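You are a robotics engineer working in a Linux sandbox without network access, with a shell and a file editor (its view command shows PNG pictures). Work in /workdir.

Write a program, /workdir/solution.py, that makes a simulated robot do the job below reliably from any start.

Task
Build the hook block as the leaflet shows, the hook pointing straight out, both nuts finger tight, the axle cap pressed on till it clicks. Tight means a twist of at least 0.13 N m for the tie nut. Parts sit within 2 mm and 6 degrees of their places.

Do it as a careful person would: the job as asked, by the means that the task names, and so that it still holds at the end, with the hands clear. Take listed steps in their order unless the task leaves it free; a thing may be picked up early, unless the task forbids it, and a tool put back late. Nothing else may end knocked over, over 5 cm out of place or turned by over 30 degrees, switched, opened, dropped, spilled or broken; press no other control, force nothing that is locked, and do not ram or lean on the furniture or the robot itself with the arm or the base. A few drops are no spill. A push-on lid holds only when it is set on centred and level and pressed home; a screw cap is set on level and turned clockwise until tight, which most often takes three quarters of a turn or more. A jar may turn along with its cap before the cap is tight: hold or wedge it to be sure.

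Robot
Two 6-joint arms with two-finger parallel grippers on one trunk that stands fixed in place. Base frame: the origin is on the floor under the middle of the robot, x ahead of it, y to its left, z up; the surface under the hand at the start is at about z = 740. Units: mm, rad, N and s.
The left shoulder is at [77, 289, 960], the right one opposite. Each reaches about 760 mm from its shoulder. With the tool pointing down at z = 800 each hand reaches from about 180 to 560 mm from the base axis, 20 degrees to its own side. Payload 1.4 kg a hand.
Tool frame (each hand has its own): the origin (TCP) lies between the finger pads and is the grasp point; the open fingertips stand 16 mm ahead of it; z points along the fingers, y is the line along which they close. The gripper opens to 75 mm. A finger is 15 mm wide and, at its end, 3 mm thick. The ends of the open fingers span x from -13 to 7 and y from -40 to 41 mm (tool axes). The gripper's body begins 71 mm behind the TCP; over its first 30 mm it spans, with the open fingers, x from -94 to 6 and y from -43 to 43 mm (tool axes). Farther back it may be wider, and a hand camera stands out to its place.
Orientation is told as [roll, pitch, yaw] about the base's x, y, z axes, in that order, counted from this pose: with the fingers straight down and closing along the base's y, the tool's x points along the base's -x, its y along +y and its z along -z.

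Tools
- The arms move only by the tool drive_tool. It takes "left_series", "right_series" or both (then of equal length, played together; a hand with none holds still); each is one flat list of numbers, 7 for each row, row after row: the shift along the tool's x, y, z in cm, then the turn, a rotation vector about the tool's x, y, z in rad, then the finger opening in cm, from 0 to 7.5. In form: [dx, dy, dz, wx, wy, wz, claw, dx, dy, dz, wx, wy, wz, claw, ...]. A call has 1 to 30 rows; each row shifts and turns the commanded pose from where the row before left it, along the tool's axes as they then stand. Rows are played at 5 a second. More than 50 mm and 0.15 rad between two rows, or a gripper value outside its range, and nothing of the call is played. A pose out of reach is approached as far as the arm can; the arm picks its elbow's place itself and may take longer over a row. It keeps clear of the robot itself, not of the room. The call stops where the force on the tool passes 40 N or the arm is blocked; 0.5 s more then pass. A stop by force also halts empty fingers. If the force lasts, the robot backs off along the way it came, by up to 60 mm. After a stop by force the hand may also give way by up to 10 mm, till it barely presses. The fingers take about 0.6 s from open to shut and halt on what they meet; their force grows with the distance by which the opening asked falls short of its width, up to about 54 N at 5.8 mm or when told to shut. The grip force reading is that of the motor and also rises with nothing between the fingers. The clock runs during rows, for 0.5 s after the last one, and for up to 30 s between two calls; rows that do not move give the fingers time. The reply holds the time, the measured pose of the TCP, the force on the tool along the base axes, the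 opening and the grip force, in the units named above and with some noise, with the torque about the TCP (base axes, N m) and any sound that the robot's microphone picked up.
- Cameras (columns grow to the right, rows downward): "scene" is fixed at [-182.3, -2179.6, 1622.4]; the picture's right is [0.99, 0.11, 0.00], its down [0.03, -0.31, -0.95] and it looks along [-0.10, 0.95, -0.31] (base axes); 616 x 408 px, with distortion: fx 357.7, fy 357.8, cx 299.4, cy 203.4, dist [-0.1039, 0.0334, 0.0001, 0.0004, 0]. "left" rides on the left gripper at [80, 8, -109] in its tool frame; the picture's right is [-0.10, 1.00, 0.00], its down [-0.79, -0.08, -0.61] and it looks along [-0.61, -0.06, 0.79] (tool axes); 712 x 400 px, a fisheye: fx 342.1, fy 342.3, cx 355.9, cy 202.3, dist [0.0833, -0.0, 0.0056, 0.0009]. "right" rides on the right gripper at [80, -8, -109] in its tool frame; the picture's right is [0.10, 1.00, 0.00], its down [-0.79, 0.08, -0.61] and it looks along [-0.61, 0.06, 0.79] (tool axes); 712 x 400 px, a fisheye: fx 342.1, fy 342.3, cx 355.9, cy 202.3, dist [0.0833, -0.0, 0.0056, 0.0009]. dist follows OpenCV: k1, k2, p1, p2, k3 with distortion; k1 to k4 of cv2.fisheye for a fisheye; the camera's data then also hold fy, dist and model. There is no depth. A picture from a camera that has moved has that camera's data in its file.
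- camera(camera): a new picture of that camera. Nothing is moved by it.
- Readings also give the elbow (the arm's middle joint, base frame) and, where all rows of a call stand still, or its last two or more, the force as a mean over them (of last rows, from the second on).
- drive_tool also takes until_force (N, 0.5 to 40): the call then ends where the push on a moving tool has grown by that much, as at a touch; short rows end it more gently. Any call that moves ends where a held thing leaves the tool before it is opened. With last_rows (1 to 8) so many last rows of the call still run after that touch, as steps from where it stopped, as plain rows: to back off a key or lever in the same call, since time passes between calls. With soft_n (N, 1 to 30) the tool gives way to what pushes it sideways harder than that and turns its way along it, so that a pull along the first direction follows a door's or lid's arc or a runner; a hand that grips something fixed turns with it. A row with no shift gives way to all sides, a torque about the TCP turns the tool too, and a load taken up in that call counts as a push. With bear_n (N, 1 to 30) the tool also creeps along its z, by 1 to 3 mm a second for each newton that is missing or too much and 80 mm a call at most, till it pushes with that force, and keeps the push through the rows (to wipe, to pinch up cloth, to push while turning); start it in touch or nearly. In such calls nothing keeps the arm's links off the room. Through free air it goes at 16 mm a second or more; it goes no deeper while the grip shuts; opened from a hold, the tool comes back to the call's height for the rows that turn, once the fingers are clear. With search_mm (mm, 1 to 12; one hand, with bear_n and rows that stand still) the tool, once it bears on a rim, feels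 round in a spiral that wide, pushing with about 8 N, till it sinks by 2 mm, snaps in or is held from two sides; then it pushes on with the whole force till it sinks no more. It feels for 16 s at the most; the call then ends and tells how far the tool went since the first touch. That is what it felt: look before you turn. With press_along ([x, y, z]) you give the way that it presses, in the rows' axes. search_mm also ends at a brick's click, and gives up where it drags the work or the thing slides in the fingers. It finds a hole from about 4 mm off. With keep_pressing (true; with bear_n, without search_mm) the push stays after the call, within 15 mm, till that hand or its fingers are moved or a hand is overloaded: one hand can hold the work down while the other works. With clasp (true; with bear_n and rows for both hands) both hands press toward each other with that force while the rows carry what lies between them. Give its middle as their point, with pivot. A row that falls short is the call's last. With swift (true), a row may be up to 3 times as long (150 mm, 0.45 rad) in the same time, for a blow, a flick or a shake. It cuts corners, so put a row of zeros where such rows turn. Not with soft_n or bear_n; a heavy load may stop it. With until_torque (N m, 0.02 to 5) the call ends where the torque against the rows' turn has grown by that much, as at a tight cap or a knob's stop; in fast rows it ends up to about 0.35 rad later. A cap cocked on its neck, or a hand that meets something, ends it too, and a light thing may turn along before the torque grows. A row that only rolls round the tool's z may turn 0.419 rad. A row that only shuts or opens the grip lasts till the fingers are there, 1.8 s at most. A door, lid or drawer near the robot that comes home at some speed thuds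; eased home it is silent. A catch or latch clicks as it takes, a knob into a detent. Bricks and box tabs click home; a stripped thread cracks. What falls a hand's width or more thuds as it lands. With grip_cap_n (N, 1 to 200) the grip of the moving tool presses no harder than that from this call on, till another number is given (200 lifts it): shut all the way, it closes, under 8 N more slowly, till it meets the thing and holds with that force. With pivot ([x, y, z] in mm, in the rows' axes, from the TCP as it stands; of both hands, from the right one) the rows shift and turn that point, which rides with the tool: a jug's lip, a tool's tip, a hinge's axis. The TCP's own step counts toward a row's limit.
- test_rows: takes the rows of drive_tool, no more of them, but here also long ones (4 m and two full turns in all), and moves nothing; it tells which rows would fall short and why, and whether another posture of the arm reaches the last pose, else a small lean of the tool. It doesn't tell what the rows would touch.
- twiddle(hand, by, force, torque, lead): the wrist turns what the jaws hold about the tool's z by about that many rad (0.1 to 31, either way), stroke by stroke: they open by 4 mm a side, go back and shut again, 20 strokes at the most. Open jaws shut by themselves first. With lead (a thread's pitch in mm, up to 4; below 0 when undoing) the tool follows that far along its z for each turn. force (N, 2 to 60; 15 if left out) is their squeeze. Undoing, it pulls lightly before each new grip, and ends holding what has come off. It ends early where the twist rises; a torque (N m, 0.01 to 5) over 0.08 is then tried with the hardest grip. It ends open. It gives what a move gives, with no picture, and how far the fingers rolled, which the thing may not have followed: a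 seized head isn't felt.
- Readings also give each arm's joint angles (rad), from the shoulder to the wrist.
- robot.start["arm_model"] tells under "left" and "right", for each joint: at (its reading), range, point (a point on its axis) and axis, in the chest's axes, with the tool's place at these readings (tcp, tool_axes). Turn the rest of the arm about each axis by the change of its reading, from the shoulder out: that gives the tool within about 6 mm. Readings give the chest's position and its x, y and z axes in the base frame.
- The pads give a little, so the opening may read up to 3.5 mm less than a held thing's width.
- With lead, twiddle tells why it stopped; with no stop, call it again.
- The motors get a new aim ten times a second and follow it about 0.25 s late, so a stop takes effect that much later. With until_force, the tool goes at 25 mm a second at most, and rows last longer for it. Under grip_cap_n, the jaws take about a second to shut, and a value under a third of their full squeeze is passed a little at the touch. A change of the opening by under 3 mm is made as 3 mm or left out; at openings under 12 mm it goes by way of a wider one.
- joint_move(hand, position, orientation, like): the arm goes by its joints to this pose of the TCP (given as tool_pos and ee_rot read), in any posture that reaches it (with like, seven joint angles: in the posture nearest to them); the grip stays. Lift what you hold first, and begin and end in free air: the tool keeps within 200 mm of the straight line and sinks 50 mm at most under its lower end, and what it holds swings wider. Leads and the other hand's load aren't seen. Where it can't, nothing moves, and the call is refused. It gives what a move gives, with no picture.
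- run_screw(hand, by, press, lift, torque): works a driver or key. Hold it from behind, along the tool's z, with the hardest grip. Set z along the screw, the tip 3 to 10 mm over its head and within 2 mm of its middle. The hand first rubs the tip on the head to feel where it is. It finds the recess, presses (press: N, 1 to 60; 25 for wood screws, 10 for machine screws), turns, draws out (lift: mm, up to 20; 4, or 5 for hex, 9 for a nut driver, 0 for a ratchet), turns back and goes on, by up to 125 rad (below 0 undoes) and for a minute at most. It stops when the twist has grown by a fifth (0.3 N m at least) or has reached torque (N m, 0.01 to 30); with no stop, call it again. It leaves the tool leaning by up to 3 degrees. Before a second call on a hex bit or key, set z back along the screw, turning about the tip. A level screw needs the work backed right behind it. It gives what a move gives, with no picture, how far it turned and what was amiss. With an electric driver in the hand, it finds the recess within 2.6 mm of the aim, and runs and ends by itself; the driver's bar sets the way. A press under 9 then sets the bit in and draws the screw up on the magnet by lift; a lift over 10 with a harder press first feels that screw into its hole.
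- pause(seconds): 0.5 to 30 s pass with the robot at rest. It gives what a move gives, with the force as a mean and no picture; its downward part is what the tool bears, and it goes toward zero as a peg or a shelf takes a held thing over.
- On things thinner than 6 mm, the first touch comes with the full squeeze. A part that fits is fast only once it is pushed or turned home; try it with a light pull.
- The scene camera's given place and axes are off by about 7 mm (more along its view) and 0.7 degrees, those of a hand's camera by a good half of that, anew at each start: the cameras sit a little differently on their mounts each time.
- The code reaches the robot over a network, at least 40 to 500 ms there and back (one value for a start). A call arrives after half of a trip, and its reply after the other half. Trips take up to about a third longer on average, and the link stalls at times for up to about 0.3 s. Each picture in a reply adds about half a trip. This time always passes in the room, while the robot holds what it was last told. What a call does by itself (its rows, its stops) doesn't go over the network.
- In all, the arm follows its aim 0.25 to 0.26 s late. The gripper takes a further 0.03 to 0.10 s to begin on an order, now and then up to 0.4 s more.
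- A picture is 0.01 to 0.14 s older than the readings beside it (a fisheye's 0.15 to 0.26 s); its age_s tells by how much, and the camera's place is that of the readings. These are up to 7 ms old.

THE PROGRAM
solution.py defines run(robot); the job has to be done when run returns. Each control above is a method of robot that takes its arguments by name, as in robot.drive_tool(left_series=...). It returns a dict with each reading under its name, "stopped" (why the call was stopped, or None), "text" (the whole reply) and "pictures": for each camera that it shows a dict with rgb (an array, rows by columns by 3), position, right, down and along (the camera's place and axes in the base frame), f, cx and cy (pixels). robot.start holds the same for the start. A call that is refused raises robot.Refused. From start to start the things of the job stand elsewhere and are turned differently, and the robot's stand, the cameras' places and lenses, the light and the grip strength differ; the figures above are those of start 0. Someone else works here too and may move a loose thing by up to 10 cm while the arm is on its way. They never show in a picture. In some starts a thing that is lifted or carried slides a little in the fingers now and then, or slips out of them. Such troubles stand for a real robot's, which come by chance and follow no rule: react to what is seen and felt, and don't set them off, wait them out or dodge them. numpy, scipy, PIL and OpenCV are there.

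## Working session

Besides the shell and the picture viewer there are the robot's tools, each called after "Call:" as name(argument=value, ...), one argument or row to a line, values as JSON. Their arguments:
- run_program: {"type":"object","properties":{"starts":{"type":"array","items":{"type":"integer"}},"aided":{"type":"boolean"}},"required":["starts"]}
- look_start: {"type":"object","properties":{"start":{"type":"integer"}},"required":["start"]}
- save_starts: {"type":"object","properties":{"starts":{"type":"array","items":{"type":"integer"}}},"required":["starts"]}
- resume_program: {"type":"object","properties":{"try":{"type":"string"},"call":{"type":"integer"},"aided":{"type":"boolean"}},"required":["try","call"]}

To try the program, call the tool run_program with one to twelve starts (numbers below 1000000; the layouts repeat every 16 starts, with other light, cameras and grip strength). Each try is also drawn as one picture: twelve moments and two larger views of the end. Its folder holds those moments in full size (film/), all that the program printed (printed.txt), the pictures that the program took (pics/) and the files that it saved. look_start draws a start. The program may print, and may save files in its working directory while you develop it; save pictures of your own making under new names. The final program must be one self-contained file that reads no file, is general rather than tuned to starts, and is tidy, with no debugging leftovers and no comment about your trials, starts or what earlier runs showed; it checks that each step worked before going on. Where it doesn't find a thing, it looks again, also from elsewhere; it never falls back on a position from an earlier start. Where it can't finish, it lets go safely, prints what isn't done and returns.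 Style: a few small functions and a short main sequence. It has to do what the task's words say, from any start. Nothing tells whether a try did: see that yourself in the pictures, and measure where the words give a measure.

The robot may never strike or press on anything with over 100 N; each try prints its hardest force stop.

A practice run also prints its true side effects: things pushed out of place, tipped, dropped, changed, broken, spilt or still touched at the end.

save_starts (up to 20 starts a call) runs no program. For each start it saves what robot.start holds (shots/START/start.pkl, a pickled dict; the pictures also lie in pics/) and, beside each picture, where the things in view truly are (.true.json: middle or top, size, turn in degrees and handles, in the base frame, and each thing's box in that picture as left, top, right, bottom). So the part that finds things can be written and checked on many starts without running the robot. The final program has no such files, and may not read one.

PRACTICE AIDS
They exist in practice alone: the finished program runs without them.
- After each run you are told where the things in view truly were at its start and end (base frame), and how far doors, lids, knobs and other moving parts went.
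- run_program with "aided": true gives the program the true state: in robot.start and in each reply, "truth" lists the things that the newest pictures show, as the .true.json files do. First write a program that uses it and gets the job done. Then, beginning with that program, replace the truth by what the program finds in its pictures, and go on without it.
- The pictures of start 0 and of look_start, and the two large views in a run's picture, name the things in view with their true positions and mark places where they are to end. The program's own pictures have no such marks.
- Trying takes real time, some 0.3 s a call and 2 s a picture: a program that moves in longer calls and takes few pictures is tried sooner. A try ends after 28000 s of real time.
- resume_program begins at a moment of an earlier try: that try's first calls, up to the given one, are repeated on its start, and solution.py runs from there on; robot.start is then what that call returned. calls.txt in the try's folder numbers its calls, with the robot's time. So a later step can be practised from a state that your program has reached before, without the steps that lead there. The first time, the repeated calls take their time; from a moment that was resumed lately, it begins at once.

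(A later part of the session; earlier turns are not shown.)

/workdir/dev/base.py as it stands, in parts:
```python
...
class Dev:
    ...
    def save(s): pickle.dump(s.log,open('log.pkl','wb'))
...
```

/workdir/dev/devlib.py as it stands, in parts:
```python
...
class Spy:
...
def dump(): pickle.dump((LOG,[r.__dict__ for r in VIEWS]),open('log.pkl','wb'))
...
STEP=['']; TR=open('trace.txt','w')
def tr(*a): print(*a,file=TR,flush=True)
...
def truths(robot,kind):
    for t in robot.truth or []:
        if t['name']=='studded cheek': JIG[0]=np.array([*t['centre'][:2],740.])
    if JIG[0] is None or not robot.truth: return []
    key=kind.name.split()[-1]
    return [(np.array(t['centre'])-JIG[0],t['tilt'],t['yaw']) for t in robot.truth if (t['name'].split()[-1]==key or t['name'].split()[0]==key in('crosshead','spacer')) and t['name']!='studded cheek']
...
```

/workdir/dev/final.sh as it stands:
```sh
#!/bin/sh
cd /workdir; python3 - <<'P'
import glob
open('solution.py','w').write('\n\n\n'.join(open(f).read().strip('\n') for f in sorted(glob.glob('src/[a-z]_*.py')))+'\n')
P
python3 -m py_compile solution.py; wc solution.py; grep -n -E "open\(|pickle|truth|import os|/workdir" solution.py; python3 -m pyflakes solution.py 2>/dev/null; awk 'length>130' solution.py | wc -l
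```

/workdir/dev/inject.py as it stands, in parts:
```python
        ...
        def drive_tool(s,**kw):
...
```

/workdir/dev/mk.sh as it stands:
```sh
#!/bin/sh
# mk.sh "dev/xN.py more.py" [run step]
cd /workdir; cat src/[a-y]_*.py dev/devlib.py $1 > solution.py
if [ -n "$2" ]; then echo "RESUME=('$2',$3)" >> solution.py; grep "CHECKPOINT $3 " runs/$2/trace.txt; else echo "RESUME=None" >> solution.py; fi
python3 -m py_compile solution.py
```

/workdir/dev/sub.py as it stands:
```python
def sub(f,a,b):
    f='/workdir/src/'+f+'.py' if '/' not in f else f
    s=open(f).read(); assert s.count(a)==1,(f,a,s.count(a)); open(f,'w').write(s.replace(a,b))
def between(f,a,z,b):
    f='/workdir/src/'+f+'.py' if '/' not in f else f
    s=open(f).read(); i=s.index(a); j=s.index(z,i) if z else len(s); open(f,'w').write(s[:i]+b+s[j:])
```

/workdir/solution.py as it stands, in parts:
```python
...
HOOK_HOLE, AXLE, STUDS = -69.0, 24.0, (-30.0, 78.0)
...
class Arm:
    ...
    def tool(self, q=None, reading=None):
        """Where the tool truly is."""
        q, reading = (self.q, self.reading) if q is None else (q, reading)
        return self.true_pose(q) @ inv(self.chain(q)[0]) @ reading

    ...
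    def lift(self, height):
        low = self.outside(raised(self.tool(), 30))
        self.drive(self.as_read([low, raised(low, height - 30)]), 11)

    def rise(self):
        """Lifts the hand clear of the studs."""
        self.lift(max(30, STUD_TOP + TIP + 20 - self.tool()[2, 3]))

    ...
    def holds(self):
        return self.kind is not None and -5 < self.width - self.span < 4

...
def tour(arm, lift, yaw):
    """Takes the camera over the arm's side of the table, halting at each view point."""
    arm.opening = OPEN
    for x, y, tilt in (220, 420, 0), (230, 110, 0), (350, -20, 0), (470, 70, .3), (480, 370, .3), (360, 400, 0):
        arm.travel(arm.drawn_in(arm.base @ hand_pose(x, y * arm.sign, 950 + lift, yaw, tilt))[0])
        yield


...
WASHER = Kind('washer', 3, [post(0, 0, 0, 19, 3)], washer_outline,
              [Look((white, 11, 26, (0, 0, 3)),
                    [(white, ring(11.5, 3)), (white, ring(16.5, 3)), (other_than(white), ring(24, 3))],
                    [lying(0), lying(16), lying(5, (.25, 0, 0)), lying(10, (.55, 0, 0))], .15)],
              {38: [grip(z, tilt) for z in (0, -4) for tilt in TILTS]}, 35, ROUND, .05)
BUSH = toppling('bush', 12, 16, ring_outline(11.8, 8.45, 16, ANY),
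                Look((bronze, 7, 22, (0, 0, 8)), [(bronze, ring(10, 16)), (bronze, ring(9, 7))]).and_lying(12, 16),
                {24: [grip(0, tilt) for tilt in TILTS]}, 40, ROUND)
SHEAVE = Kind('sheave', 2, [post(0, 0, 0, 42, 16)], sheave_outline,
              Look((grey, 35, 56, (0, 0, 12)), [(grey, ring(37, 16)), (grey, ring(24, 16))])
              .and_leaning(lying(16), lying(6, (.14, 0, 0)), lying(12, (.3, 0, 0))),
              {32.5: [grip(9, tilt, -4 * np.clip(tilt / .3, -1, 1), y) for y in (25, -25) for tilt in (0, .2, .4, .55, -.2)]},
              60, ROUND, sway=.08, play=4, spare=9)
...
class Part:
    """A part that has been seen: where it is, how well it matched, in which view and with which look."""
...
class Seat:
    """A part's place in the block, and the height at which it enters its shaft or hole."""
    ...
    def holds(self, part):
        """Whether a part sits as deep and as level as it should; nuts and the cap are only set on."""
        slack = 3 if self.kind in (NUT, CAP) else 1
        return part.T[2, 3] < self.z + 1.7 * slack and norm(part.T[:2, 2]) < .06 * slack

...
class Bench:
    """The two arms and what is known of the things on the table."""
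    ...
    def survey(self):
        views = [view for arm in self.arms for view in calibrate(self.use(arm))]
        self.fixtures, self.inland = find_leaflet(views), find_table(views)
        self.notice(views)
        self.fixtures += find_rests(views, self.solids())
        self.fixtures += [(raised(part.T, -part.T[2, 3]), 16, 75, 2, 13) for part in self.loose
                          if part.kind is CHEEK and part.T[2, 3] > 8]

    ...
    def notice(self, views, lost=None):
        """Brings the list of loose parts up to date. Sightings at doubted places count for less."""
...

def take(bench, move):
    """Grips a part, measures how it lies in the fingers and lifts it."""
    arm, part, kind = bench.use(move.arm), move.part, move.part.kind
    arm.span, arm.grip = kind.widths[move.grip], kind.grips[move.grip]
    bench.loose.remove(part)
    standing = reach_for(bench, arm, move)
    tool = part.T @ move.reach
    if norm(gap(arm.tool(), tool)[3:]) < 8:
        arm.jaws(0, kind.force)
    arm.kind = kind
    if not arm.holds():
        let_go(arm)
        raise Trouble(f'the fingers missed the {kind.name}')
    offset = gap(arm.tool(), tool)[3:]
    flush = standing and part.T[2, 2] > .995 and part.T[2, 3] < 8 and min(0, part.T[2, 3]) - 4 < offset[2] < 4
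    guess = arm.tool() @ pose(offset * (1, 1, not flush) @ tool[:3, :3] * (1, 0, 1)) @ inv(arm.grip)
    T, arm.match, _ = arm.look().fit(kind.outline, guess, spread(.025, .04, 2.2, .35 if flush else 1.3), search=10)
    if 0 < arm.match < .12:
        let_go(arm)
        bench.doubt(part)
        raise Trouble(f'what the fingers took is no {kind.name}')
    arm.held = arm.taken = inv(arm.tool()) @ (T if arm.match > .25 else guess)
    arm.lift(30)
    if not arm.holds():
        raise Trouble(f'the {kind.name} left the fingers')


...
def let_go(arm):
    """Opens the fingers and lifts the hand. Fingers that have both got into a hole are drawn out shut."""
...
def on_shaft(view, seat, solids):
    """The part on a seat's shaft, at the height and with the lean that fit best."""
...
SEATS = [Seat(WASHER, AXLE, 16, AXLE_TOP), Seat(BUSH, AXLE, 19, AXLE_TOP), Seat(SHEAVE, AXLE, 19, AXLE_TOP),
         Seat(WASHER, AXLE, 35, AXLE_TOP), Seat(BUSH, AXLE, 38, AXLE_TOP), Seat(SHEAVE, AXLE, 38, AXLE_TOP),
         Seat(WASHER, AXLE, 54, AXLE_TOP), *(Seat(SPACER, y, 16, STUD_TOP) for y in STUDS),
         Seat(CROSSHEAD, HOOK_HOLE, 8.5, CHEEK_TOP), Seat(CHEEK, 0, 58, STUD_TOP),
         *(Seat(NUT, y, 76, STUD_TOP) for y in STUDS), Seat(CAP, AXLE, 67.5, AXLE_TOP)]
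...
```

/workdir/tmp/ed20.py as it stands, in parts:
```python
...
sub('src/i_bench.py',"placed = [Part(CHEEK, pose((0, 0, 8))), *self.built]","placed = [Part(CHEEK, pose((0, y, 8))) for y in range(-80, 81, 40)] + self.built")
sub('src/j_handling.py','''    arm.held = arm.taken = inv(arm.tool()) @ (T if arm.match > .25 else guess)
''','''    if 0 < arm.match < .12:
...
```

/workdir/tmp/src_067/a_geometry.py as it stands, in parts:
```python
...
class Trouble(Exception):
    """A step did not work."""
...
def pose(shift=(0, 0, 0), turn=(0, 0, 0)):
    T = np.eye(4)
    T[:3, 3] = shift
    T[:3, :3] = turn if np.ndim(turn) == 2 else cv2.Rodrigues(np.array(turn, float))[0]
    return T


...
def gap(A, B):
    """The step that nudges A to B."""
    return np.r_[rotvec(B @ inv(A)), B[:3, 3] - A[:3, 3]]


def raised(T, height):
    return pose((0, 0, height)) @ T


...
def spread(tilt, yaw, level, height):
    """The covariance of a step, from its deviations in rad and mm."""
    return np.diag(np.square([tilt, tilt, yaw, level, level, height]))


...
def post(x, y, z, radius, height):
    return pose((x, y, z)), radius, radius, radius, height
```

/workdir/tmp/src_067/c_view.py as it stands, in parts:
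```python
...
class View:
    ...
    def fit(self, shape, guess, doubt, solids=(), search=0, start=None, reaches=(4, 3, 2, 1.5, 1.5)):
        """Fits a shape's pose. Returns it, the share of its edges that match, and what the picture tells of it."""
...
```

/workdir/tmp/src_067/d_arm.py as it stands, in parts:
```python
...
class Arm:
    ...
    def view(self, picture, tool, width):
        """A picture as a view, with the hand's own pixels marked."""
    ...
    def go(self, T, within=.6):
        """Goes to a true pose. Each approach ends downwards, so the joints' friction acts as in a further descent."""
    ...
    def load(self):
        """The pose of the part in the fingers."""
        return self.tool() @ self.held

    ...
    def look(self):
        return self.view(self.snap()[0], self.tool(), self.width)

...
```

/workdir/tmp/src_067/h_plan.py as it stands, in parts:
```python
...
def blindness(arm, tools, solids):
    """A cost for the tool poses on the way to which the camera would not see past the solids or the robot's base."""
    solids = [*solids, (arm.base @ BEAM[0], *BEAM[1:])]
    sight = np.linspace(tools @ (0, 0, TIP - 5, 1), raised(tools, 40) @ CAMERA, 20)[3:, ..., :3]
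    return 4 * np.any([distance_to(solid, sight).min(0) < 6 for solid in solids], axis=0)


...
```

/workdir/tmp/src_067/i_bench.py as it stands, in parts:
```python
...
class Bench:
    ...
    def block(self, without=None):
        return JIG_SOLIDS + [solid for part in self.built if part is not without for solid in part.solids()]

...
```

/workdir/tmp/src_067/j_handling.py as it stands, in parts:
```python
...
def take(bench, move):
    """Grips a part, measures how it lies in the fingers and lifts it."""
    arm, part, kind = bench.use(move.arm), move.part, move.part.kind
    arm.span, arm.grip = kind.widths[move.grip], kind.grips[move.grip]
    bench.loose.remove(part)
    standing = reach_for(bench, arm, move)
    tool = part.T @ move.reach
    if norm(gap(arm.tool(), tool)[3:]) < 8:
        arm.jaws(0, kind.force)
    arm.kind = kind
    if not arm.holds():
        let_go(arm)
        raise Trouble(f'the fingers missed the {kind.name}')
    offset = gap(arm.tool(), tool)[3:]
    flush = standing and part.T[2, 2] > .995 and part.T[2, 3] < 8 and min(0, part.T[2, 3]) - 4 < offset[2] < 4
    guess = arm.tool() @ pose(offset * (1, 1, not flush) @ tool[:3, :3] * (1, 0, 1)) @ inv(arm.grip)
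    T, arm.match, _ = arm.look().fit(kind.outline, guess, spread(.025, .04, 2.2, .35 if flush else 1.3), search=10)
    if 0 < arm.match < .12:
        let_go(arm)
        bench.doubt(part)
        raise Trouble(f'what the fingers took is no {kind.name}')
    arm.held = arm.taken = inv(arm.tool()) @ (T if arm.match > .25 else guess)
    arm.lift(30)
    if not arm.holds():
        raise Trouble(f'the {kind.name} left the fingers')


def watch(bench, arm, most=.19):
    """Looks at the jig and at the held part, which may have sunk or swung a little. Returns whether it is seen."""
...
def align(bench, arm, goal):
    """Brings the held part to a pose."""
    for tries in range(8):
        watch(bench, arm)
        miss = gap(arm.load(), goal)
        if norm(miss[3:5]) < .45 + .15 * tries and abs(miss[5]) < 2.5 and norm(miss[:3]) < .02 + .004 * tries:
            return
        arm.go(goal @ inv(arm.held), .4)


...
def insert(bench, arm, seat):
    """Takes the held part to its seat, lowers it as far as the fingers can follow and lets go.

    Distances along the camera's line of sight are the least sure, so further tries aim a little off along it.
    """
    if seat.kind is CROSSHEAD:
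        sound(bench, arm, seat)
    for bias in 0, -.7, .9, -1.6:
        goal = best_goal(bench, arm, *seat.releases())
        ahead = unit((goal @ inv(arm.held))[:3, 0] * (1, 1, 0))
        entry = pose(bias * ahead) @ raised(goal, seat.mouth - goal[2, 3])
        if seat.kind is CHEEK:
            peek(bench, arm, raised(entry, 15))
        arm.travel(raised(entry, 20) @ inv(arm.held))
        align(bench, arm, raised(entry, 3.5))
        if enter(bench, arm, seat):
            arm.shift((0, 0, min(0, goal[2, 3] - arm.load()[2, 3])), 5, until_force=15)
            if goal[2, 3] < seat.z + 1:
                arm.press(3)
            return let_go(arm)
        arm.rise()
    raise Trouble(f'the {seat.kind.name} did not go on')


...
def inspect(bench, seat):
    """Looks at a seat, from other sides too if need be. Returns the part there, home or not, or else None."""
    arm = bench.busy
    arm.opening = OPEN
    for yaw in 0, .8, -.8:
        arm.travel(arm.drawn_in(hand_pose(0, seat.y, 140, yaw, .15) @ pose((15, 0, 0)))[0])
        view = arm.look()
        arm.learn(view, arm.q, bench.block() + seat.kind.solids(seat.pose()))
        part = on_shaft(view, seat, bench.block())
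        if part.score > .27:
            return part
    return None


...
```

```bash
cd /workdir && cat dev/devlib.py; grep -n "def finger_slices" -A14 src/b_outlines.py; grep -n "JIG_SOLIDS\|^AXLE\|^STUD\|^CHEEK_TOP\|^HOOK_HOLE" src/b_outlines.py; python3 dev/stack.py 067; ls -la tmp/*.png | tail -5
```

```text
# ---- dev only
import sys, pickle, os, time, traceback, base64
np.set_printoptions(linewidth=200,suppress=True,precision=2)
DEG=np.array([57.3,57.3,57.3,1,1,1])
LOG=[]
class Spy:
    def __init__(s,robot): s.r=robot; s.start=robot.start; s.Refused=robot.Refused; s.n=0; s.truth=robot.start.get('truth'); s.npic=0
    def __getattr__(s,name):
        f=getattr(s.r,name)
        def call(**kw):
            rep=f(**kw); s.n+=1
            if 'truth' in rep: s.truth=rep['truth']
            if name=='camera': s.npic+=1
            if any('leant' in k for k in rep): tr('EVENT #%d'%s.n,[k for k in rep if 'leant' in k])
            if rep.get('heard') or 'left the tool' in str(rep.get('stopped')): tr('EVENT #%d'%s.n,rep.get('heard'),str(rep.get('stopped'))[:70])
            LOG.append(('call',s.n,name,kw,{k:v for k,v in rep.items() if k!='pictures'}))
            return rep
        return call
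_view=Arm.view
class Rec: pass
def _v(self,picture,tool,width):
    v=_view(self,picture,tool,width); r=v.rec=Rec(); r.picture=dict(picture,rgb=cv2.imencode('.png',picture['rgb'])[1])
    r.side=self.side; r.tool=tool; r.width=width; r.n=self.robot.n; r.truth=self.robot.truth; r.mount=self.mount; r.T0=v.T0=v.T.copy(); r.T=v.T; r.item=None; r.tag=sys._getframe(2).f_code.co_name+' '+STEP[0]
    VIEWS.append(r); return v
VIEWS=[]; Arm.view=_v
def dump(): pickle.dump((LOG,[r.__dict__ for r in VIEWS]),open('log.pkl','wb'))
def arm_state(a): return {k:v for k,v in a.__dict__.items() if k not in('robot','reply','kind')}
def true_of(robot,name,J):
    return [np.array(t['centre'])-J for t in robot.truth if t['name']==name]
def st(a,tag):
    r=a.reply; h=a.side
    print(tag,'tip',carry(a.tool(),(0,0,16)),'F',r[h+'_ft_force'],'M',r[h+'_wrist_torque'],'w',a.width,'g',r[h+'_finger_force'],(r['stopped'] or '')[28:90],r['time'],'#',a.robot.n)
def restore(robot,fn):
    arms=[]
    for s in pickle.load(open(fn,'rb')):
        a=Arm.__new__(Arm); a.__dict__.update(s); a.robot=robot; a.reply=robot.start
        if a.side+'_tool_pos' in robot.start: a.take(robot.start)
        arms.append(a)
    return arms

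STEP=['']; TR=open('trace.txt','w')
def tr(*a): print(*a,file=TR,flush=True)
def st(a,tag):
    r=a.reply; h=a.side
    tr(' ',tag,'#%d'%a.robot.n,'tip',carry(a.tool(),(0,0,16)).round(1),'load',a.load()[:3,3].round(1),'F',r[h+'_ft_force'],'w',a.width,(r['stopped'] or '')[28:90],r.get('heard',''))
def save(b,k):
    P=lambda L:[(KINDS.index(p.kind),p.T,p.score) for p in L]
    pickle.dump(([arm_state(a) for a in b.arms],b.arms.index(b.busy),b.fixtures,P(b.built),P(b.loose)),open(f'bench_{k}.pkl','wb')); tr('CHECKPOINT',k,'call',b.busy.robot.n)
def load_bench(robot,run,k):
    A,busy,F,B,L=pickle.load(open(f'/workdir/runs/{run}/bench_{k}.pkl','rb')); b=Bench.__new__(Bench); b.arms=[]
    for s in A:
        a=Arm.__new__(Arm); a.failed=[]; a.clicked=False; a.kind=None; a.hue=np.array([180.,150,113]); a.__dict__.update(s); a.robot=robot; a.reply=robot.start; b.arms.append(a)
        if a.side+'_tool_pos' in robot.start: a.take(robot.start)
    P=lambda L:[Part(KINDS[k],T,s) for k,T,s in L]
    b.doubted=[]; b.inland=np.float32(GROUND[...,0]+210); b.busy=b.arms[busy]; b.fixtures=F; b.built=P(B); b.loose=P(L); return b
def wrap(owner,name,after):
    f=owner[name] if isinstance(owner,dict) else getattr(owner,name)
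    def g(*a,**k):
        r=f(*a,**k); after(r,*a,**k); return r
    if isinstance(owner,dict): owner[name]=g
    else: setattr(owner,name,g)
G=globals(); JIG=[None]
def truths(robot,kind):
    for t in robot.truth or []:
        if t['name']=='studded cheek': JIG[0]=np.array([*t['centre'][:2],740.])
    if JIG[0] is None or not robot.truth: return []
    key=kind.name.split()[-1]
    return [(np.array(t['centre'])-JIG[0],t['tilt'],t['yaw']) for t in robot.truth if (t['name'].split()[-1]==key or t['name'].split()[0]==key in('crosshead','spacer')) and t['name']!='studded cheek']
def nearest_truth(robot,kind,T):
    c=carry(T,(-1.8,-40,28) if kind is CROSSHEAD else (0,0,kind.bodies[0][4]/2)); L=truths(robot,kind)
    if not L: return ''
    p,tilt,yaw=min(L,key=lambda t:norm(t[0]-c)); return 'true-est %s tilt %d/%.0f'%((p-c).round(1),tilt,np.degrees(np.arccos(T[2,2].clip(-1,1))))
for name in('shift','press','jaws','stir'): wrap(Arm,name,lambda r,a,*x,name=name,**k:st(a,name+str(np.round(x[0],1))))
wrap(Arm,'learn',lambda r,a,v,*x:setattr(v.rec,'T',v.T) or STEP[0] and setattr(a,'last','jig %.2f %s'%(r,gap(v.T0,v.T)[3:].round(1))))
wrap(G,'plan',lambda m,b,s:tr(' plan',m.arm.side,'%.1f'%m.cost,'at',m.part.T[:3,3].round(),'tilts %.2f %.2f'%(np.arccos(-(m.part.T@m.reach)[2,2].clip(-1,1)),np.arccos(-(m.goal@m.part.kind.grips[m.grip])[2,2].clip(-1,1))),'goal',m.goal[:3,3].round(),'seats' if m.seats else 'RELAY'))
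wrap(G,'locate',lambda r,b,a,p,s:(setattr(VIEWS[-1],'item',(KINDS.index(p.kind),p.T)),tr('  locate #%d'%a.robot.n,p.T[:3,3].round(1),nearest_truth(a.robot,p.kind,p.T))))
def _watched(ok,b,a,*x):
    T=a.load(); VIEWS[-1].item=(KINDS.index(a.kind),T); VIEWS[-1].tag=sys._getframe(2).f_code.co_name+' '+STEP[0]; slid=a.taken is not a.__dict__.get('was'); a.was=a.taken
    tr('  watch #%d'%a.robot.n,a.__dict__.pop('last',''),'at',T[:3,3].round(1),'lean',(T[:2,2]*57.3).round(1),'moved',(gap(a.first,a.held)*DEG).round().astype(int),'SLID' if slid else '','' if ok else 'UNSEEN',nearest_truth(a.robot,a.kind,T))
wrap(G,'watch',_watched)
def _took(r,b,m):
    a=m.arm; a.was=a.first=a.taken; v=VIEWS[-1]; T=v.tool@a.held; v.item=(KINDS.index(a.kind),T); v.grip=a.grip; v.held=a.held
    tr('  took #%d %.2f'%(v.n,a.match),'off',(gap(inv(a.grip),a.held)*DEG).round(1),'w',a.width,nearest_truth(a.robot,a.kind,T))
wrap(G,'take',_took)
wrap(G,'inspect',lambda p,b,s:(setattr(VIEWS[-1],'item',(KINDS.index(p.kind),p.T)),tr('  inspect #%d %.2f'%(b.busy.robot.n,p.score),(p.T[:3,3]-s.pose()[:3,3]).round(1),'lean',(p.T[:2,2]*57.3).round(1),'yaw %.1f'%(rotvec(p.T)[2]*57.3),nearest_truth(b.busy.robot,p.kind,s.pose()))) if p else tr('  inspect NONE'))
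wrap(G,'straddle',lambda r,b,a,n,reach,lead:tr('  straddle #%d'%a.robot.n,'short',(r*DEG).round(1),'miss',(gap(a.tool(),n.T@reach)*DEG).round(1),a.__dict__.pop('last',''),a.reply['time']))
wrap(G,'twist',lambda r,a,n,ang,pace:(setattr(VIEWS[-1],'item',(6,n.T@spin(r))),tr('  twist #%d %.2f/%.2f z %.1f'%(a.robot.n,r,ang,n.T[2,3]),a.side,'tilt %.2f'%np.arccos(-a.tool()[2,2].clip(-1,1)),'q6 %.2f'%a.q[5],a.reply[a.side+'_ft_force'],a.width,'STOP' if a.reply['stopped'] else '',nearest_truth(a.robot,NUT,n.T))))
wrap(Bench,'notice',lambda r,b,V,lost=None:STEP[0] and tr('  notice',len(V),[(*p.T[:3,3].round().tolist(),round(float(p.score),2),nearest_truth(b.busy.robot,p.kind,p.T)) for p in b.loose if p.kind.name==STEP[0]]))
def _ti(self,*a): Exception.__init__(self,*a); tr('TROUBLE',*a)
Trouble.__init__=_ti
81:def finger_slices():
82-    """Points that span one finger, from its inner face outwards, and the gripper's body behind it."""
83-    levels = [(16, -7.2, 3.4), (-4, -23.3, 5.7), (-14, -29.6, 6.9), (-32, -41, 14.2), (-46, -80, 21), (-56, -90, 27)]
84-    return np.array([[(x, y, z) for x in (back, 6.5) for y in (0, thick)] for z, back, thick in levels])
85-
86-
6:HOOK_HOLE, AXLE, STUDS = -69.0, 24.0, (-30.0, 78.0)
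7:CHEEK_TOP, BLOCK_TOP, AXLE_TOP, STUD_TOP = 16.0, 66.0, 74.0, 83.0
68:JIG_SOLIDS = [(pose(), 55, 118, 3, 8), (pose((0, 0, 8)), 27, 94, 12, 8), post(0, AXLE, 16, 8, AXLE_TOP - 16),
-rw-r--r-- 1 agent agent 2133567 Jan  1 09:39 tmp/leaf.png
-rw-r--r-- 1 agent agent 3154455 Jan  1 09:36 tmp/ov0.png
-rw-r--r-- 1 agent agent 3352799 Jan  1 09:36 tmp/ov1.png
-rw-r--r-- 1 agent agent 3273324 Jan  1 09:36 tmp/ov2.png
-rw-r--r-- 1 agent agent 3325272 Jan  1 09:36 tmp/ov3.png
```

```bash
cd /workdir && cat dev/stack.py | head -40; ls -lat tmp/*.png | head -3; cat dev/sub.py; cat src/a_geometry.py | sed -n 1,85p
```

```text
# stack.py NNN [first last]: crops of the axle from each check picture, one row per try
import sys; sys.path.insert(0,'/workdir/dev')
from audit import *
JIG.update({k:None for k in (4,5,6,7)})
rows=[]
R=sorted(glob.glob(f'runs/{sys.argv[1]}_start*'))
for r in R:
    s=int(r.split('start')[1]); j=JIG[s%16]
    if j is None:
        j=[t for t in json.load(open(glob.glob(f'shots/{s%16}/pics/*scene*.true.json')[0])) if False] if False else None
        import re
        L=[l for l in open('tmp/truth_all.txt') if 'studded cheek' in l][s%16]; j=eval(re.search(r'\[.*?\]',L)[0])[:2]
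    at=np.array([j[0],j[1]+24,790.]); row=[]
    for d in pics(r):
        if d['side']=='scene' or d['n']<42: continue
        p=np.array(d['position'])
        if not(955<p[2]<1000 and abs(p[1]-at[1])<32 and d['right'][1]>.97 or 955<p[2]<1000 and abs(p[1]-at[1])<32 and d['right'][1]<-.97): continue
        v=np.array([d['right'],d['down'],d['along']])@(at-p); a=np.arctan2(np.hypot(*v[:2]),v[2])
        u=(np.array([d['cx'],d['cy']])+d['f']*v[:2]/np.hypot(*v[:2])*a*(1+.0833*a*a)).round().astype(int)
        im=cv2.copyMakeBorder(cv2.imread(d['file'])[...,::-1],80,80,80,80,0)[u[1]+20:u[1]+140,u[0]+20:u[0]+140]
        if im.shape[:2]==(120,120): row.append(im.copy())
    row=(row+[np.zeros((120,120,3),'u1')]*13)[:13]
    cv2.putText(row[0],str(s),(2,14),0,.5,(255,0,255),1); rows.append(np.hstack(row))
cv2.imwrite('tmp/a.png',np.vstack(rows)[...,::-1])
-rw-r--r-- 1 agent agent 2469741 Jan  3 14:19 tmp/a.png
-rw-r--r-- 1 agent agent 1787354 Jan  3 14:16 tmp/c.png
-rw-r--r-- 1 agent agent 2714019 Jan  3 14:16 tmp/b.png
def sub(f,a,b):
    f='/workdir/src/'+f+'.py' if '/' not in f else f
    s=open(f).read(); assert s.count(a)==1,(f,a,s.count(a)); open(f,'w').write(s.replace(a,b))
def between(f,a,z,b):
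    f='/workdir/src/'+f+'.py' if '/' not in f else f
    s=open(f).read(); i=s.index(a); j=s.index(z,i) if z else len(s); open(f,'w').write(s[:i]+b+s[j:])
"""Builds the hook block on its jig, guided by the two hand cameras.

All places are in the jig's frame, in mm: the origin is on the table under the middle of the
studded cheek, z is up and the hook is to point along -y. Poses are 4 x 4 matrices.
"""
import contextlib
import dataclasses
import functools
import itertools

import cv2
import numpy as np
from numpy.linalg import inv, norm
from scipy.ndimage import gaussian_filter1d
from scipy.spatial.transform import Rotation


class Trouble(Exception):
    """A step did not work."""


# ---------------------------------------------------------------- poses

def pose(shift=(0, 0, 0), turn=(0, 0, 0)):
    T = np.eye(4)
    T[:3, 3] = shift
    T[:3, :3] = turn if np.ndim(turn) == 2 else cv2.Rodrigues(np.array(turn, float))[0]
    return T


def spin(yaw):
    return pose(turn=(0, 0, yaw))


def carry(T, points):
    return np.asarray(points) @ T[:3, :3].T + T[:3, 3]


def rotvec(T):
    return Rotation.from_matrix(T[..., :3, :3].reshape(-1, 3, 3)).as_rotvec().reshape(T.shape[:-2] + (3,))


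def nudged(T, step):
    """T turned about its own origin by step[:3] and shifted by step[3:], in the outer axes."""
    return pose(T[:3, 3] + step[3:], pose(turn=step[:3])[:3, :3] @ T[:3, :3])


def gap(A, B):
    """The step that nudges A to B."""
    return np.r_[rotvec(B @ inv(A)), B[:3, 3] - A[:3, 3]]


def raised(T, height):
    return pose((0, 0, height)) @ T


def unit(v):
    return v / (norm(v, axis=-1, keepdims=True) + 1e-12)


def spread(tilt, yaw, level, height):
    """The covariance of a step, from its deviations in rad and mm."""
    return np.diag(np.square([tilt, tilt, yaw, level, level, height]))


def fuse(link, doubt, step, told, before=None):
    """A Kalman update from a fit that made this step under that doubt: the state's step and its covariance."""
    before = link if before is None else before
    return link @ np.linalg.solve(doubt, step), before - link @ told @ inv(np.eye(6) + doubt @ told) @ link.T


def distance_to(solid, points):
    """Signed distance from a solid: (pose of its foot, half width, half length, corner radius, height)."""
    T, half_x, half_y, corner, height = solid
    p = carry(inv(T), points)
    x, y = abs(p[..., 0]) - half_x + corner, abs(p[..., 1]) - half_y + corner
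    side = np.hypot(x.clip(0), y.clip(0)) + np.maximum(x, y).clip(None, 0) - corner
    end = abs(p[..., 2] - height / 2) - height / 2
    return np.hypot(side.clip(0), end.clip(0)) + np.maximum(side, end).clip(None, 0)


def post(x, y, z, radius, height):
    return pose((x, y, z)), radius, radius, radius, height
```

View /workdir/tmp/a.png

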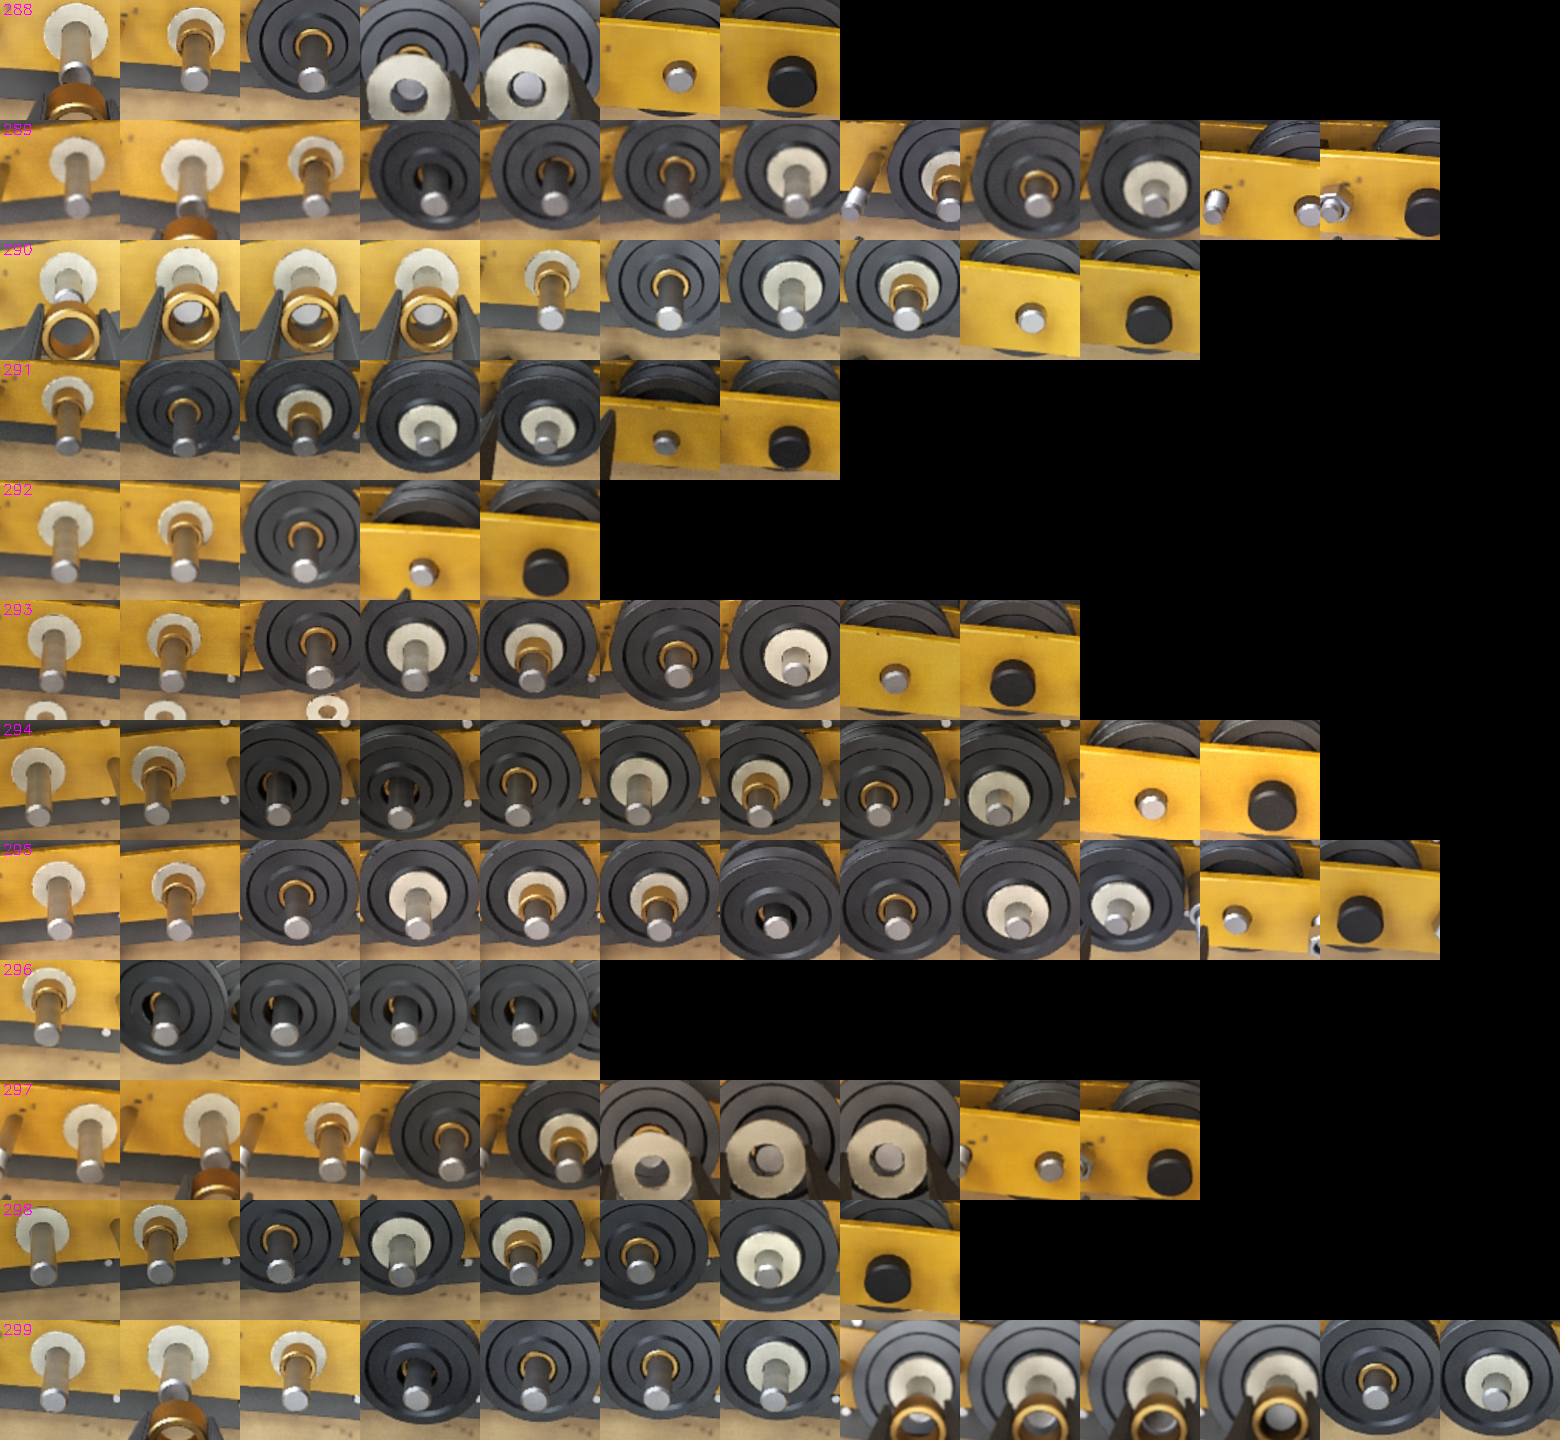

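```bash
cd /workdir && cat > tmp/ed22.py <<'E'
import sys; sys.path.insert(0,'/workdir/dev')
from sub import *
sub('j_handling',"""    T, arm.match, _ = arm.look().fit(kind.outline, guess, spread(.025, .04, 2.2, .35 if flush else 1.3), search=10)
    if 0 < arm.match < .12:
""","""    view = arm.look()
    T, arm.match, _ = view.fit(kind.outline, guess, spread(.025, .04, 2.2, .35 if flush else 1.3), search=10)
    if 0 < arm.match < .12 and not blindness(arm, tool, bench.block()):
""")
sub('j_handling','''    """Brings the held part to a pose."""
    for tries in range(8):
        watch(bench, arm)
        miss = gap(arm.load(), goal)
        if norm(miss[3:5]) < .45 + .15 * tries and abs(miss[5]) < 2.5 and norm(miss[:3]) < .02 + .004 * tries:
            return
        arm.go(goal @ inv(arm.held), .4)
''','''    """Brings the held part to a pose. Returns whether it was seen on the way."""
    seen = False
    for tries in range(8):
        seen |= watch(bench, arm)
        miss = gap(arm.load(), goal)
        if norm(miss[3:5]) < .45 + .15 * tries and abs(miss[5]) < 2.5 and norm(miss[:3]) < .02 + .004 * tries:
            break
        arm.go(goal @ inv(arm.held), .4)
    return seen
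''')
sub('j_handling','''        align(bench, arm, raised(entry, 3.5))
''','''        if not align(bench, arm, raised(entry, 3.5)) and bias:
            raise Trouble(f'the {seat.kind.name} has tipped in the fingers')
''')
E
python3 tmp/ed22.py; grep -n "align(" src/*.py; grep -c UNSEEN runs/06[05]*/trace.txt; grep -B3 -A6 UNSEEN runs/065*/trace.txt | cut -c1-220 | head -60; ls shots | head -30 | tr '\n' ' '
```

```text
src/j_handling.py:89:def align(bench, arm, goal):
src/j_handling.py:173:        if not align(bench, arm, raised(entry, 3.5)) and bias:
runs/065_start1014/trace.txt:0
runs/065_start1017/trace.txt:0
runs/065_start1022/trace.txt:0
runs/065_start1038/trace.txt:0
runs/065_start1044/trace.txt:0
runs/065_start1047/trace.txt:0
runs/065_start1050/trace.txt:0
runs/065_start1059/trace.txt:0
runs/065_start278/trace.txt:0
runs/065_start279/trace.txt:0
0 1 10 1000 1001 1002 1003 1004 1005 1006 1007 1008 1009 1010 1011 1012 1013 1014 1015 1016 1017 1018 1019 1020 1021 1022 1023 1024 1025 1026 
```

Call:
save_starts(
  starts=[296],
)

```text
shots/296: start.pkl, pics/000_scene.true.json, pics/000_right.true.json, pics/000_left.true.json
```

```bash
cd /workdir && grep -c UNSEEN runs/0[3-6]*/trace.txt | grep -v ":0" ; ls runs/0[3-6]*/trace.txt | wc -l; grep -B2 -A5 UNSEEN runs/04[0-9]*/trace.txt runs/05*/trace.txt | cut -c1-200 | head -70
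```

```text
runs/040_start33/trace.txt:1
runs/041_start50/trace.txt:2
runs/041_start51/trace.txt:5
runs/041_start52/trace.txt:1
runs/041_start53/trace.txt:3
runs/041_start55/trace.txt:9
runs/041_start56/trace.txt:2
runs/041_start60/trace.txt:1
runs/041_start62/trace.txt:23
111
runs/040_start33/trace.txt-STEP 4 bush ['331704', '331704']
runs/040_start33/trace.txt- plan right 8.5 at [-171.   80.   -0.] tilts 0.50 0.50 goal [ 0. 24. 46.] seats
runs/040_start33/trace.txt:  locate #185 UNSEEN [-171.1   79.6   -0. ] true-est [ 0.1 -0.6  0. ] tilt 0/0
runs/040_start33/trace.txt-TROUBLE the bush is no longer in its place
runs/040_start33/trace.txt-  notice 6 [('bush', -170.0, 80.0, -0.0, 0.53)]
runs/040_start33/trace.txt- plan left 9.1 at [-170.   80.   -0.] tilts 0.50 0.50 goal [ 0. 24. 67.] seats
runs/040_start33/trace.txt-  locate #201  [-170.8   79.7   -0.5] true-est [-0.1 -0.8  0.5] tilt 0/0
runs/040_start33/trace.txt-  locate #203  [-171.8   78.7   -1.3] true-est [0.9 0.2 1.3] tilt 0/1
--
runs/041_start50/trace.txt-STEP 11 nut ['243068', '243068']
runs/041_start50/trace.txt- plan right 5.1 at [-126. -157.   -0.] tilts 0.00 0.00 goal [  0. -30.  76.] seats
runs/041_start50/trace.txt:  locate #491 UNSEEN [-125.7 -157.4   -0. ] true-est [-50.3  36.4   0. ] tilt 0/0
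runs/041_start50/trace.txt-TROUBLE the nut is no longer in its place
runs/041_start50/trace.txt-  notice 6 [('nut', -176.0, -121.0, -0.0, 0.69), ('nut', -168.0, -215.0, -0.0, 0.66)]
runs/041_start50/trace.txt- plan right 7.0 at [-168. -215.   -0.] tilts 0.50 0.50 goal [  0. -30.  76.] seats
runs/041_start50/trace.txt-  locate #506  [-167.7 -215.5   -0.2] true-est [ 0.7 -0.5  0.2] tilt 0/0
runs/041_start50/trace.txt-  locate #508  [-166.9 -216.7   -0.8] true-est [-0.1  0.7  0.8] tilt 0/0
--
runs/041_start50/trace.txt-  jaws33.0 #530 tip [-119.8   43.7   20.6] load [-119.9   49.5   17. ] F [0.0, -2.1, 3.5] w 32.9  
runs/041_start50/trace.txt- plan right 6.3 at [-120.   60.    0.] tilts 0.20 0.20 goal [  0. -30.  76.] seats
runs/041_start50/trace.txt:  locate #533 UNSEEN [-120.   60.    0.] true-est [ 24. -38.   0.] tilt 180/0
runs/041_start50/trace.txt-TROUBLE the nut is no longer in its place
runs/041_start50/trace.txt-  notice 6 [('nut', -97.0, 22.0, -0.0, 0.7), ('nut', -176.0, -121.0, -0.0, 0.68)]
runs/041_start50/trace.txt- plan right 7.0 at [-97.  22.  -0.] tilts 0.20 0.20 goal [  0. -30.  76.] seats
runs/041_start50/trace.txt-  locate #548  [-95.6  21.8  -0.2] true-est [-0.4  0.2  0.2] tilt 180/0
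runs/041_start50/trace.txt-  locate #550  [-96.   22.1   0.2] true-est [-0.  -0.  -0.2] tilt 180/0
--
runs/041_start51/trace.txt- plan right 7.5 at [-71. 196.   0.] tilts 0.55 0.55 goal [ 0. 24. 67.] seats
runs/041_start51/trace.txt-  locate #200  [-70.4 195.8  -0.2] true-est [-0.6  0.3  0.2] tilt 0/0
runs/041_start51/trace.txt:  locate #202 UNSEEN [-70.4 195.8  -0.2] true-est [-84.6 -18.7   0.2] tilt 0/0
runs/041_start51/trace.txt-  jaws0 #208 tip [-92.9 206.7  10.3] load [-94.6 203.2   8. ] F [-0.3, 0.3, -1.2] w 0.0  
runs/041_start51/trace.txt-  jaws41.5 #209 tip [-92.2 208.4  11.5] load [-93.9 204.9   9.2] F [-2.2, -3.0, 0.3] w 41.5  
runs/041_start51/trace.txt-TROUBLE the fingers missed the sheave
runs/041_start51/trace.txt-  notice 6 [('sheave', -45.0, 446.0, 0.0, 0.72), ('sheave', -156.0, 177.0, 0.0, 0.72)]
runs/041_start51/trace.txt- plan right 6.8 at [-156.  177.    0.] tilts 0.20 0.20 goal [ 0. 24. 67.] seats
--
runs/041_start51/trace.txt-  notice 6 [('spacer', -71.0, 294.0, 0.0, 0.51)]
runs/041_start51/trace.txt- plan left 7.2 at [-71. 294.   0.] tilts 0.60 0.60 goal [ 0. 78. 41.] seats
runs/041_start51/trace.txt:  locate #559 UNSEEN [-71.3 293.8   0.1] true-est [  72.3 -323.8   15.9] tilt 0/0
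runs/041_start51/trace.txt-TROUBLE the spacer is no longer in its place
runs/041_start51/trace.txt-  notice 6 []
runs/041_start51/trace.txt-  notice 6 []
runs/041_start51/trace.txt-  notice 6 [('spacer', -77.0, 302.0, 0.0, 0.48)]
runs/041_start51/trace.txt- plan left 7.4 at [-77. 302.   0.] tilts 0.60 0.60 goal [ 0. 78. 41.] seats
runs/041_start51/trace.txt:  locate #600 UNSEEN [-77.  302.3   0.1] true-est [  78.  -332.3   15.9] tilt 0/0
runs/041_start51/trace.txt-TROUBLE the spacer is no longer in its place
runs/041_start51/trace.txt-  notice 6 []
runs/041_start51/trace.txt-  notice 6 []
runs/041_start51/trace.txt-  notice 6 [('spacer', -74.0, 294.0, 0.0, 0.46)]
runs/041_start51/trace.txt- plan left 7.9 at [-74. 294.   0.] tilts 0.50 0.50 goal [ 0. 78. 41.] seats
runs/041_start51/trace.txt:  locate #641 UNSEEN [-74.1 294.    0.1] true-est [  75.1 -324.    15.9] tilt 0/0
runs/041_start51/trace.txt-TROUBLE the spacer is no longer in its place
runs/041_start51/trace.txt-  notice 6 []
runs/041_start51/trace.txt-  notice 6 [('spacer', 62.0, -65.0, 10.0, 0.34)]
runs/041_start51/trace.txt-TROUBLE the spacer is out of reach
runs/041_start51/trace.txt-EVENT GAVE UP
--
runs/041_start51/trace.txt-  jaws58.0 #722 tip [-154.  -176.7   30.7] load [-152.6 -150.1   23. ] F [-0.7, -0.5, -0.2] w 57.7  
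runs/041_start51/trace.txt- plan right 16.6 at [-160. -152.   18.] tilts 0.78 0.83 goal [-163.  -26.    1.] RELAY
runs/041_start51/trace.txt:  locate #725 UNSEEN [-160. -152.   18.] true-est [ 0.2 -3.  -1.2] tilt 90/90
runs/041_start51/trace.txt-TROUBLE the crosshead is no longer in its place
runs/041_start51/trace.txt-  notice 6 [('crosshead', -161.0, -154.0, 18.0, 0.49)]
runs/041_start51/trace.txt- plan right 21.3 at [-161. -154.   18.] tilts 0.77 0.83 goal [-123.   94.    1.] RELAY
runs/041_start51/trace.txt-  locate #740  [-160.  -154.8   18.2] true-est [0.6 0.5 0.2] tilt 90/89
runs/041_start51/trace.txt-  locate #742  [-160.3 -154.6   18.2] true-est [0.9 0.3 0.2] tilt 90/89
--
runs/041_start52/trace.txt-  jaws58.0 #442 tip [-159.8  175.7   42.8] load [-170.8  173.8    9.8] F [-1.6, 0.4, 2.0] w 57.7  
runs/041_start52/trace.txt- plan right 4.1 at [-166.  183.    1.] tilts 0.25 0.00 goal [  0. -69.   8.] seats
runs/041_start52/trace.txt:  locate #447 UNSEEN [-166.   183.5    1.5] true-est [-6.7 -9.1  1.3] tilt 20/14
runs/041_start52/trace.txt-TROUBLE the crosshead is no longer in its place
```

```bash
cd /workdir && cp tmp/src_067/* src/ && cat > tmp/ed22.py <<'E'
import sys; sys.path.insert(0,'/workdir/dev')
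from sub import *
sub('j_handling','''def take(bench, move):
''','''def measure(bench, arm, flush):
    """Measures how a part lies in the fingers; its height is known if it was flush with them. Returns whether it is seen."""
    doubt = spread(.025, .04, 2.2, .35 if flush else 1.3)
    T, arm.match, _ = arm.look().fit(arm.kind.outline, arm.load(), doubt, bench.block(), 10)
    if arm.match > .25:
        arm.held = arm.taken = inv(arm.tool()) @ T
    return arm.match > .25


def take(bench, move):
''')
between('j_handling',"    guess = arm.tool() @ pose(offset","    if not arm.holds():\n        raise Trouble(f'the {kind.name} left",'''    arm.held = arm.taken = pose(offset * (1, 1, not flush) @ tool[:3, :3] * (1, 0, 1)) @ inv(arm.grip)
    if measure(bench, arm, flush):
        arm.lift(30)
    elif 0 < arm.match < .12:
        let_go(arm)
        bench.doubt(part)
        raise Trouble(f'what the fingers took is no {kind.name}')
    else:
        arm.rise()
        measure(bench, arm, flush)
''')
sub('j_handling','''        watch(bench, arm)
        miss = gap(arm.load(), goal)
''','''        if not watch(bench, arm):
            raise Trouble(f'the {arm.kind.name} has tipped in the fingers')
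        miss = gap(arm.load(), goal)
''')
E
python3 tmp/ed22.py; diff -r tmp/src_067 src
cat > dev/x14.py <<'E'
def run(robot):
    s0=pickle.load(open('/workdir/shots/296/start.pkl','rb'))
    robot=Spy(robot); robot.n=128
    rep=robot.drive_tool(left_series=[0,0,0,0,0,0,7.5],right_series=[0,0,0,0,0,0,7.5])
    robot.start={**s0,**rep}; JIG[0]=np.array([465.,-79,740])
    try:
        b=Bench(robot); b.built=[Part(WASHER,SEATS[0].pose()),Part(BUSH,SEATS[1].pose())]; b.survey()
        tr('LOOSE',[(p.kind.name,*p.T[:3,3].round().tolist(),round(float(p.score),2)) for p in b.loose])
        STEP[0]='sheave'; save(b,2)
        tr(truths(robot,SHEAVE))
        V=[b.busy.look() for _ in tour(b.busy,0,0)]; b.notice(V,SHEAVE)
        for v in V:
            for y in STUDS:
                p=on_shaft(v,Seat(SHEAVE,y,16,50),b.block()); tr(y,p.T[:3,3].round(1),p.T[:2,2].round(2),round(p.score,2))
        save(b,3)
    except Exception as e: print('FAILED',repr(e)); tr(traceback.format_exc()[-900:])
    dump()
E
sh dev/mk.sh dev/x14.py
```

```text
diff -r tmp/src_067/j_handling.py src/j_handling.py
35a36,44
> def measure(bench, arm, flush):
>     """Measures how a part lies in the fingers; its height is known if it was flush with them. Returns whether it is seen."""
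>     doubt = spread(.025, .04, 2.2, .35 if flush else 1.3)
>     T, arm.match, _ = arm.look().fit(arm.kind.outline, arm.load(), doubt, bench.block(), 10)
>     if arm.match > .25:
>         arm.held = arm.taken = inv(arm.tool()) @ T
>     return arm.match > .25
> 
> 
51,53c60,63
<     guess = arm.tool() @ pose(offset * (1, 1, not flush) @ tool[:3, :3] * (1, 0, 1)) @ inv(arm.grip)
<     T, arm.match, _ = arm.look().fit(kind.outline, guess, spread(.025, .04, 2.2, .35 if flush else 1.3), search=10)
<     if 0 < arm.match < .12:
---
>     arm.held = arm.taken = pose(offset * (1, 1, not flush) @ tool[:3, :3] * (1, 0, 1)) @ inv(arm.grip)
>     if measure(bench, arm, flush):
>         arm.lift(30)
>     elif 0 < arm.match < .12:
57,58c67,69
<     arm.held = arm.taken = inv(arm.tool()) @ (T if arm.match > .25 else guess)
<     arm.lift(30)
---
>     else:
>         arm.rise()
>         measure(bench, arm, flush)
91c102,103
<         watch(bench, arm)
---
>         if not watch(bench, arm):
>             raise Trouble(f'the {arm.kind.name} has tipped in the fingers')
```

Call:
resume_program(
  try="067_start296",
  call=128,
  aided=true,
)

```text
start 296: the program ran to its end; ended at 362 s after 38 calls; force stops 0; side effects: none; picture: runs/069_start296/film.png
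truly, at the start (base frame, mm): sheave washer middle [290.0, 183.0, 741.0], turned 15.0 degrees; sheave bush middle [734.0, 141.0, 748.0], turned 32.0 degrees; rope sheave middle [447.0, 254.0, 748.0], turned 98.0 degrees; sheave washer middle [443.0, 176.0, 741.0], turned 179.0 degrees; sheave bush middle [293.0, -5.0, 748.0], turned -175.0 degrees; rope sheave middle [336.0, 298.0, 748.0], turned 0.0 degrees; sheave washer middle [606.0, 181.0, 741.0], turned -118.0 degrees; spacer tube middle [331.0, 131.0, 761.0], turned 30.0 degrees; spacer tube middle [622.0, -21.0, 761.0], turned -142.0 degrees; crosshead with hook middle [333.0, -199.0, 760.0], turned 103.0 degrees; drilled cheek middle [553.0, -411.0, 760.0], turned -109.0 degrees; tie nut middle [322.0, -48.0, 746.0], turned 89.0 degrees; tie nut middle [376.0, -48.0, 746.0], turned -15.0 degrees; axle cap middle [499.0, -245.0, 746.0], turned -84.0 degrees; studded cheek middle [465.0, -79.0, 786.0], turned -90.0 degrees; long washer rest middle [550.0, 190.0, 748.0], turned -90.0 degrees
truly, at the end (base frame, mm): sheave washer middle [290.0, 183.0, 741.0], turned 15.0 degrees; sheave bush middle [734.0, 141.0, 748.0], turned 32.0 degrees; rope sheave middle [447.0, 254.0, 748.0], turned 98.0 degrees; sheave washer middle [464.0, -55.0, 758.0], turned -165.0 degrees; sheave bush middle [465.0, -55.0, 767.0], turned 150.0 degrees; rope sheave middle [464.0, 1.0, 765.0], turned -175.0 degrees; sheave washer middle [606.0, 181.0, 741.0], turned -118.0 degrees; spacer tube middle [331.0, 131.0, 761.0], turned 30.0 degrees; spacer tube middle [622.0, -21.0, 761.0], turned -142.0 degrees; crosshead with hook middle [333.0, -199.0, 760.0], turned 103.0 degrees; drilled cheek middle [553.0, -411.0, 760.0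], turned -109.0 degrees; tie nut middle [322.0, -48.0, 746.0], turned 89.0 degrees; tie nut middle [376.0, -48.0, 746.0], turned -15.0 degrees; axle cap middle [499.0, -245.0, 746.0], turned -84.0 degrees; hook rest middle [450.0, -340.0, 748.0], turned -90.0 degrees; cheek rest middle [553.0, -411.0, 748.0], turned -109.0 degrees
FAILED Trouble('the jig was not found')
```

```bash
cd /workdir && cat > tmp/pre.py <<'E'
def spot_jig(view):
    best=np.eye(4),0.
    for dx in(-15,0,15):
        for dy in(-20,0,20):
            fit=view.fit(jig_outline,pose((465+dx,-79+dy,0)),spread(.06,.06,15,12),[post(465,0,16,44,18)],search=16,reaches=(10,8,6,4,3,2,1.5))
            best=max(best,fit[:2],key=lambda f:f[1])
    tr('jig',best[0][:3,3],best[1]); return best
E
cat tmp/pre.py dev/x14.py > tmp/x.py; mv tmp/x.py dev/x14.py; sh dev/mk.sh dev/x14.py
```

```text
(no output)
```

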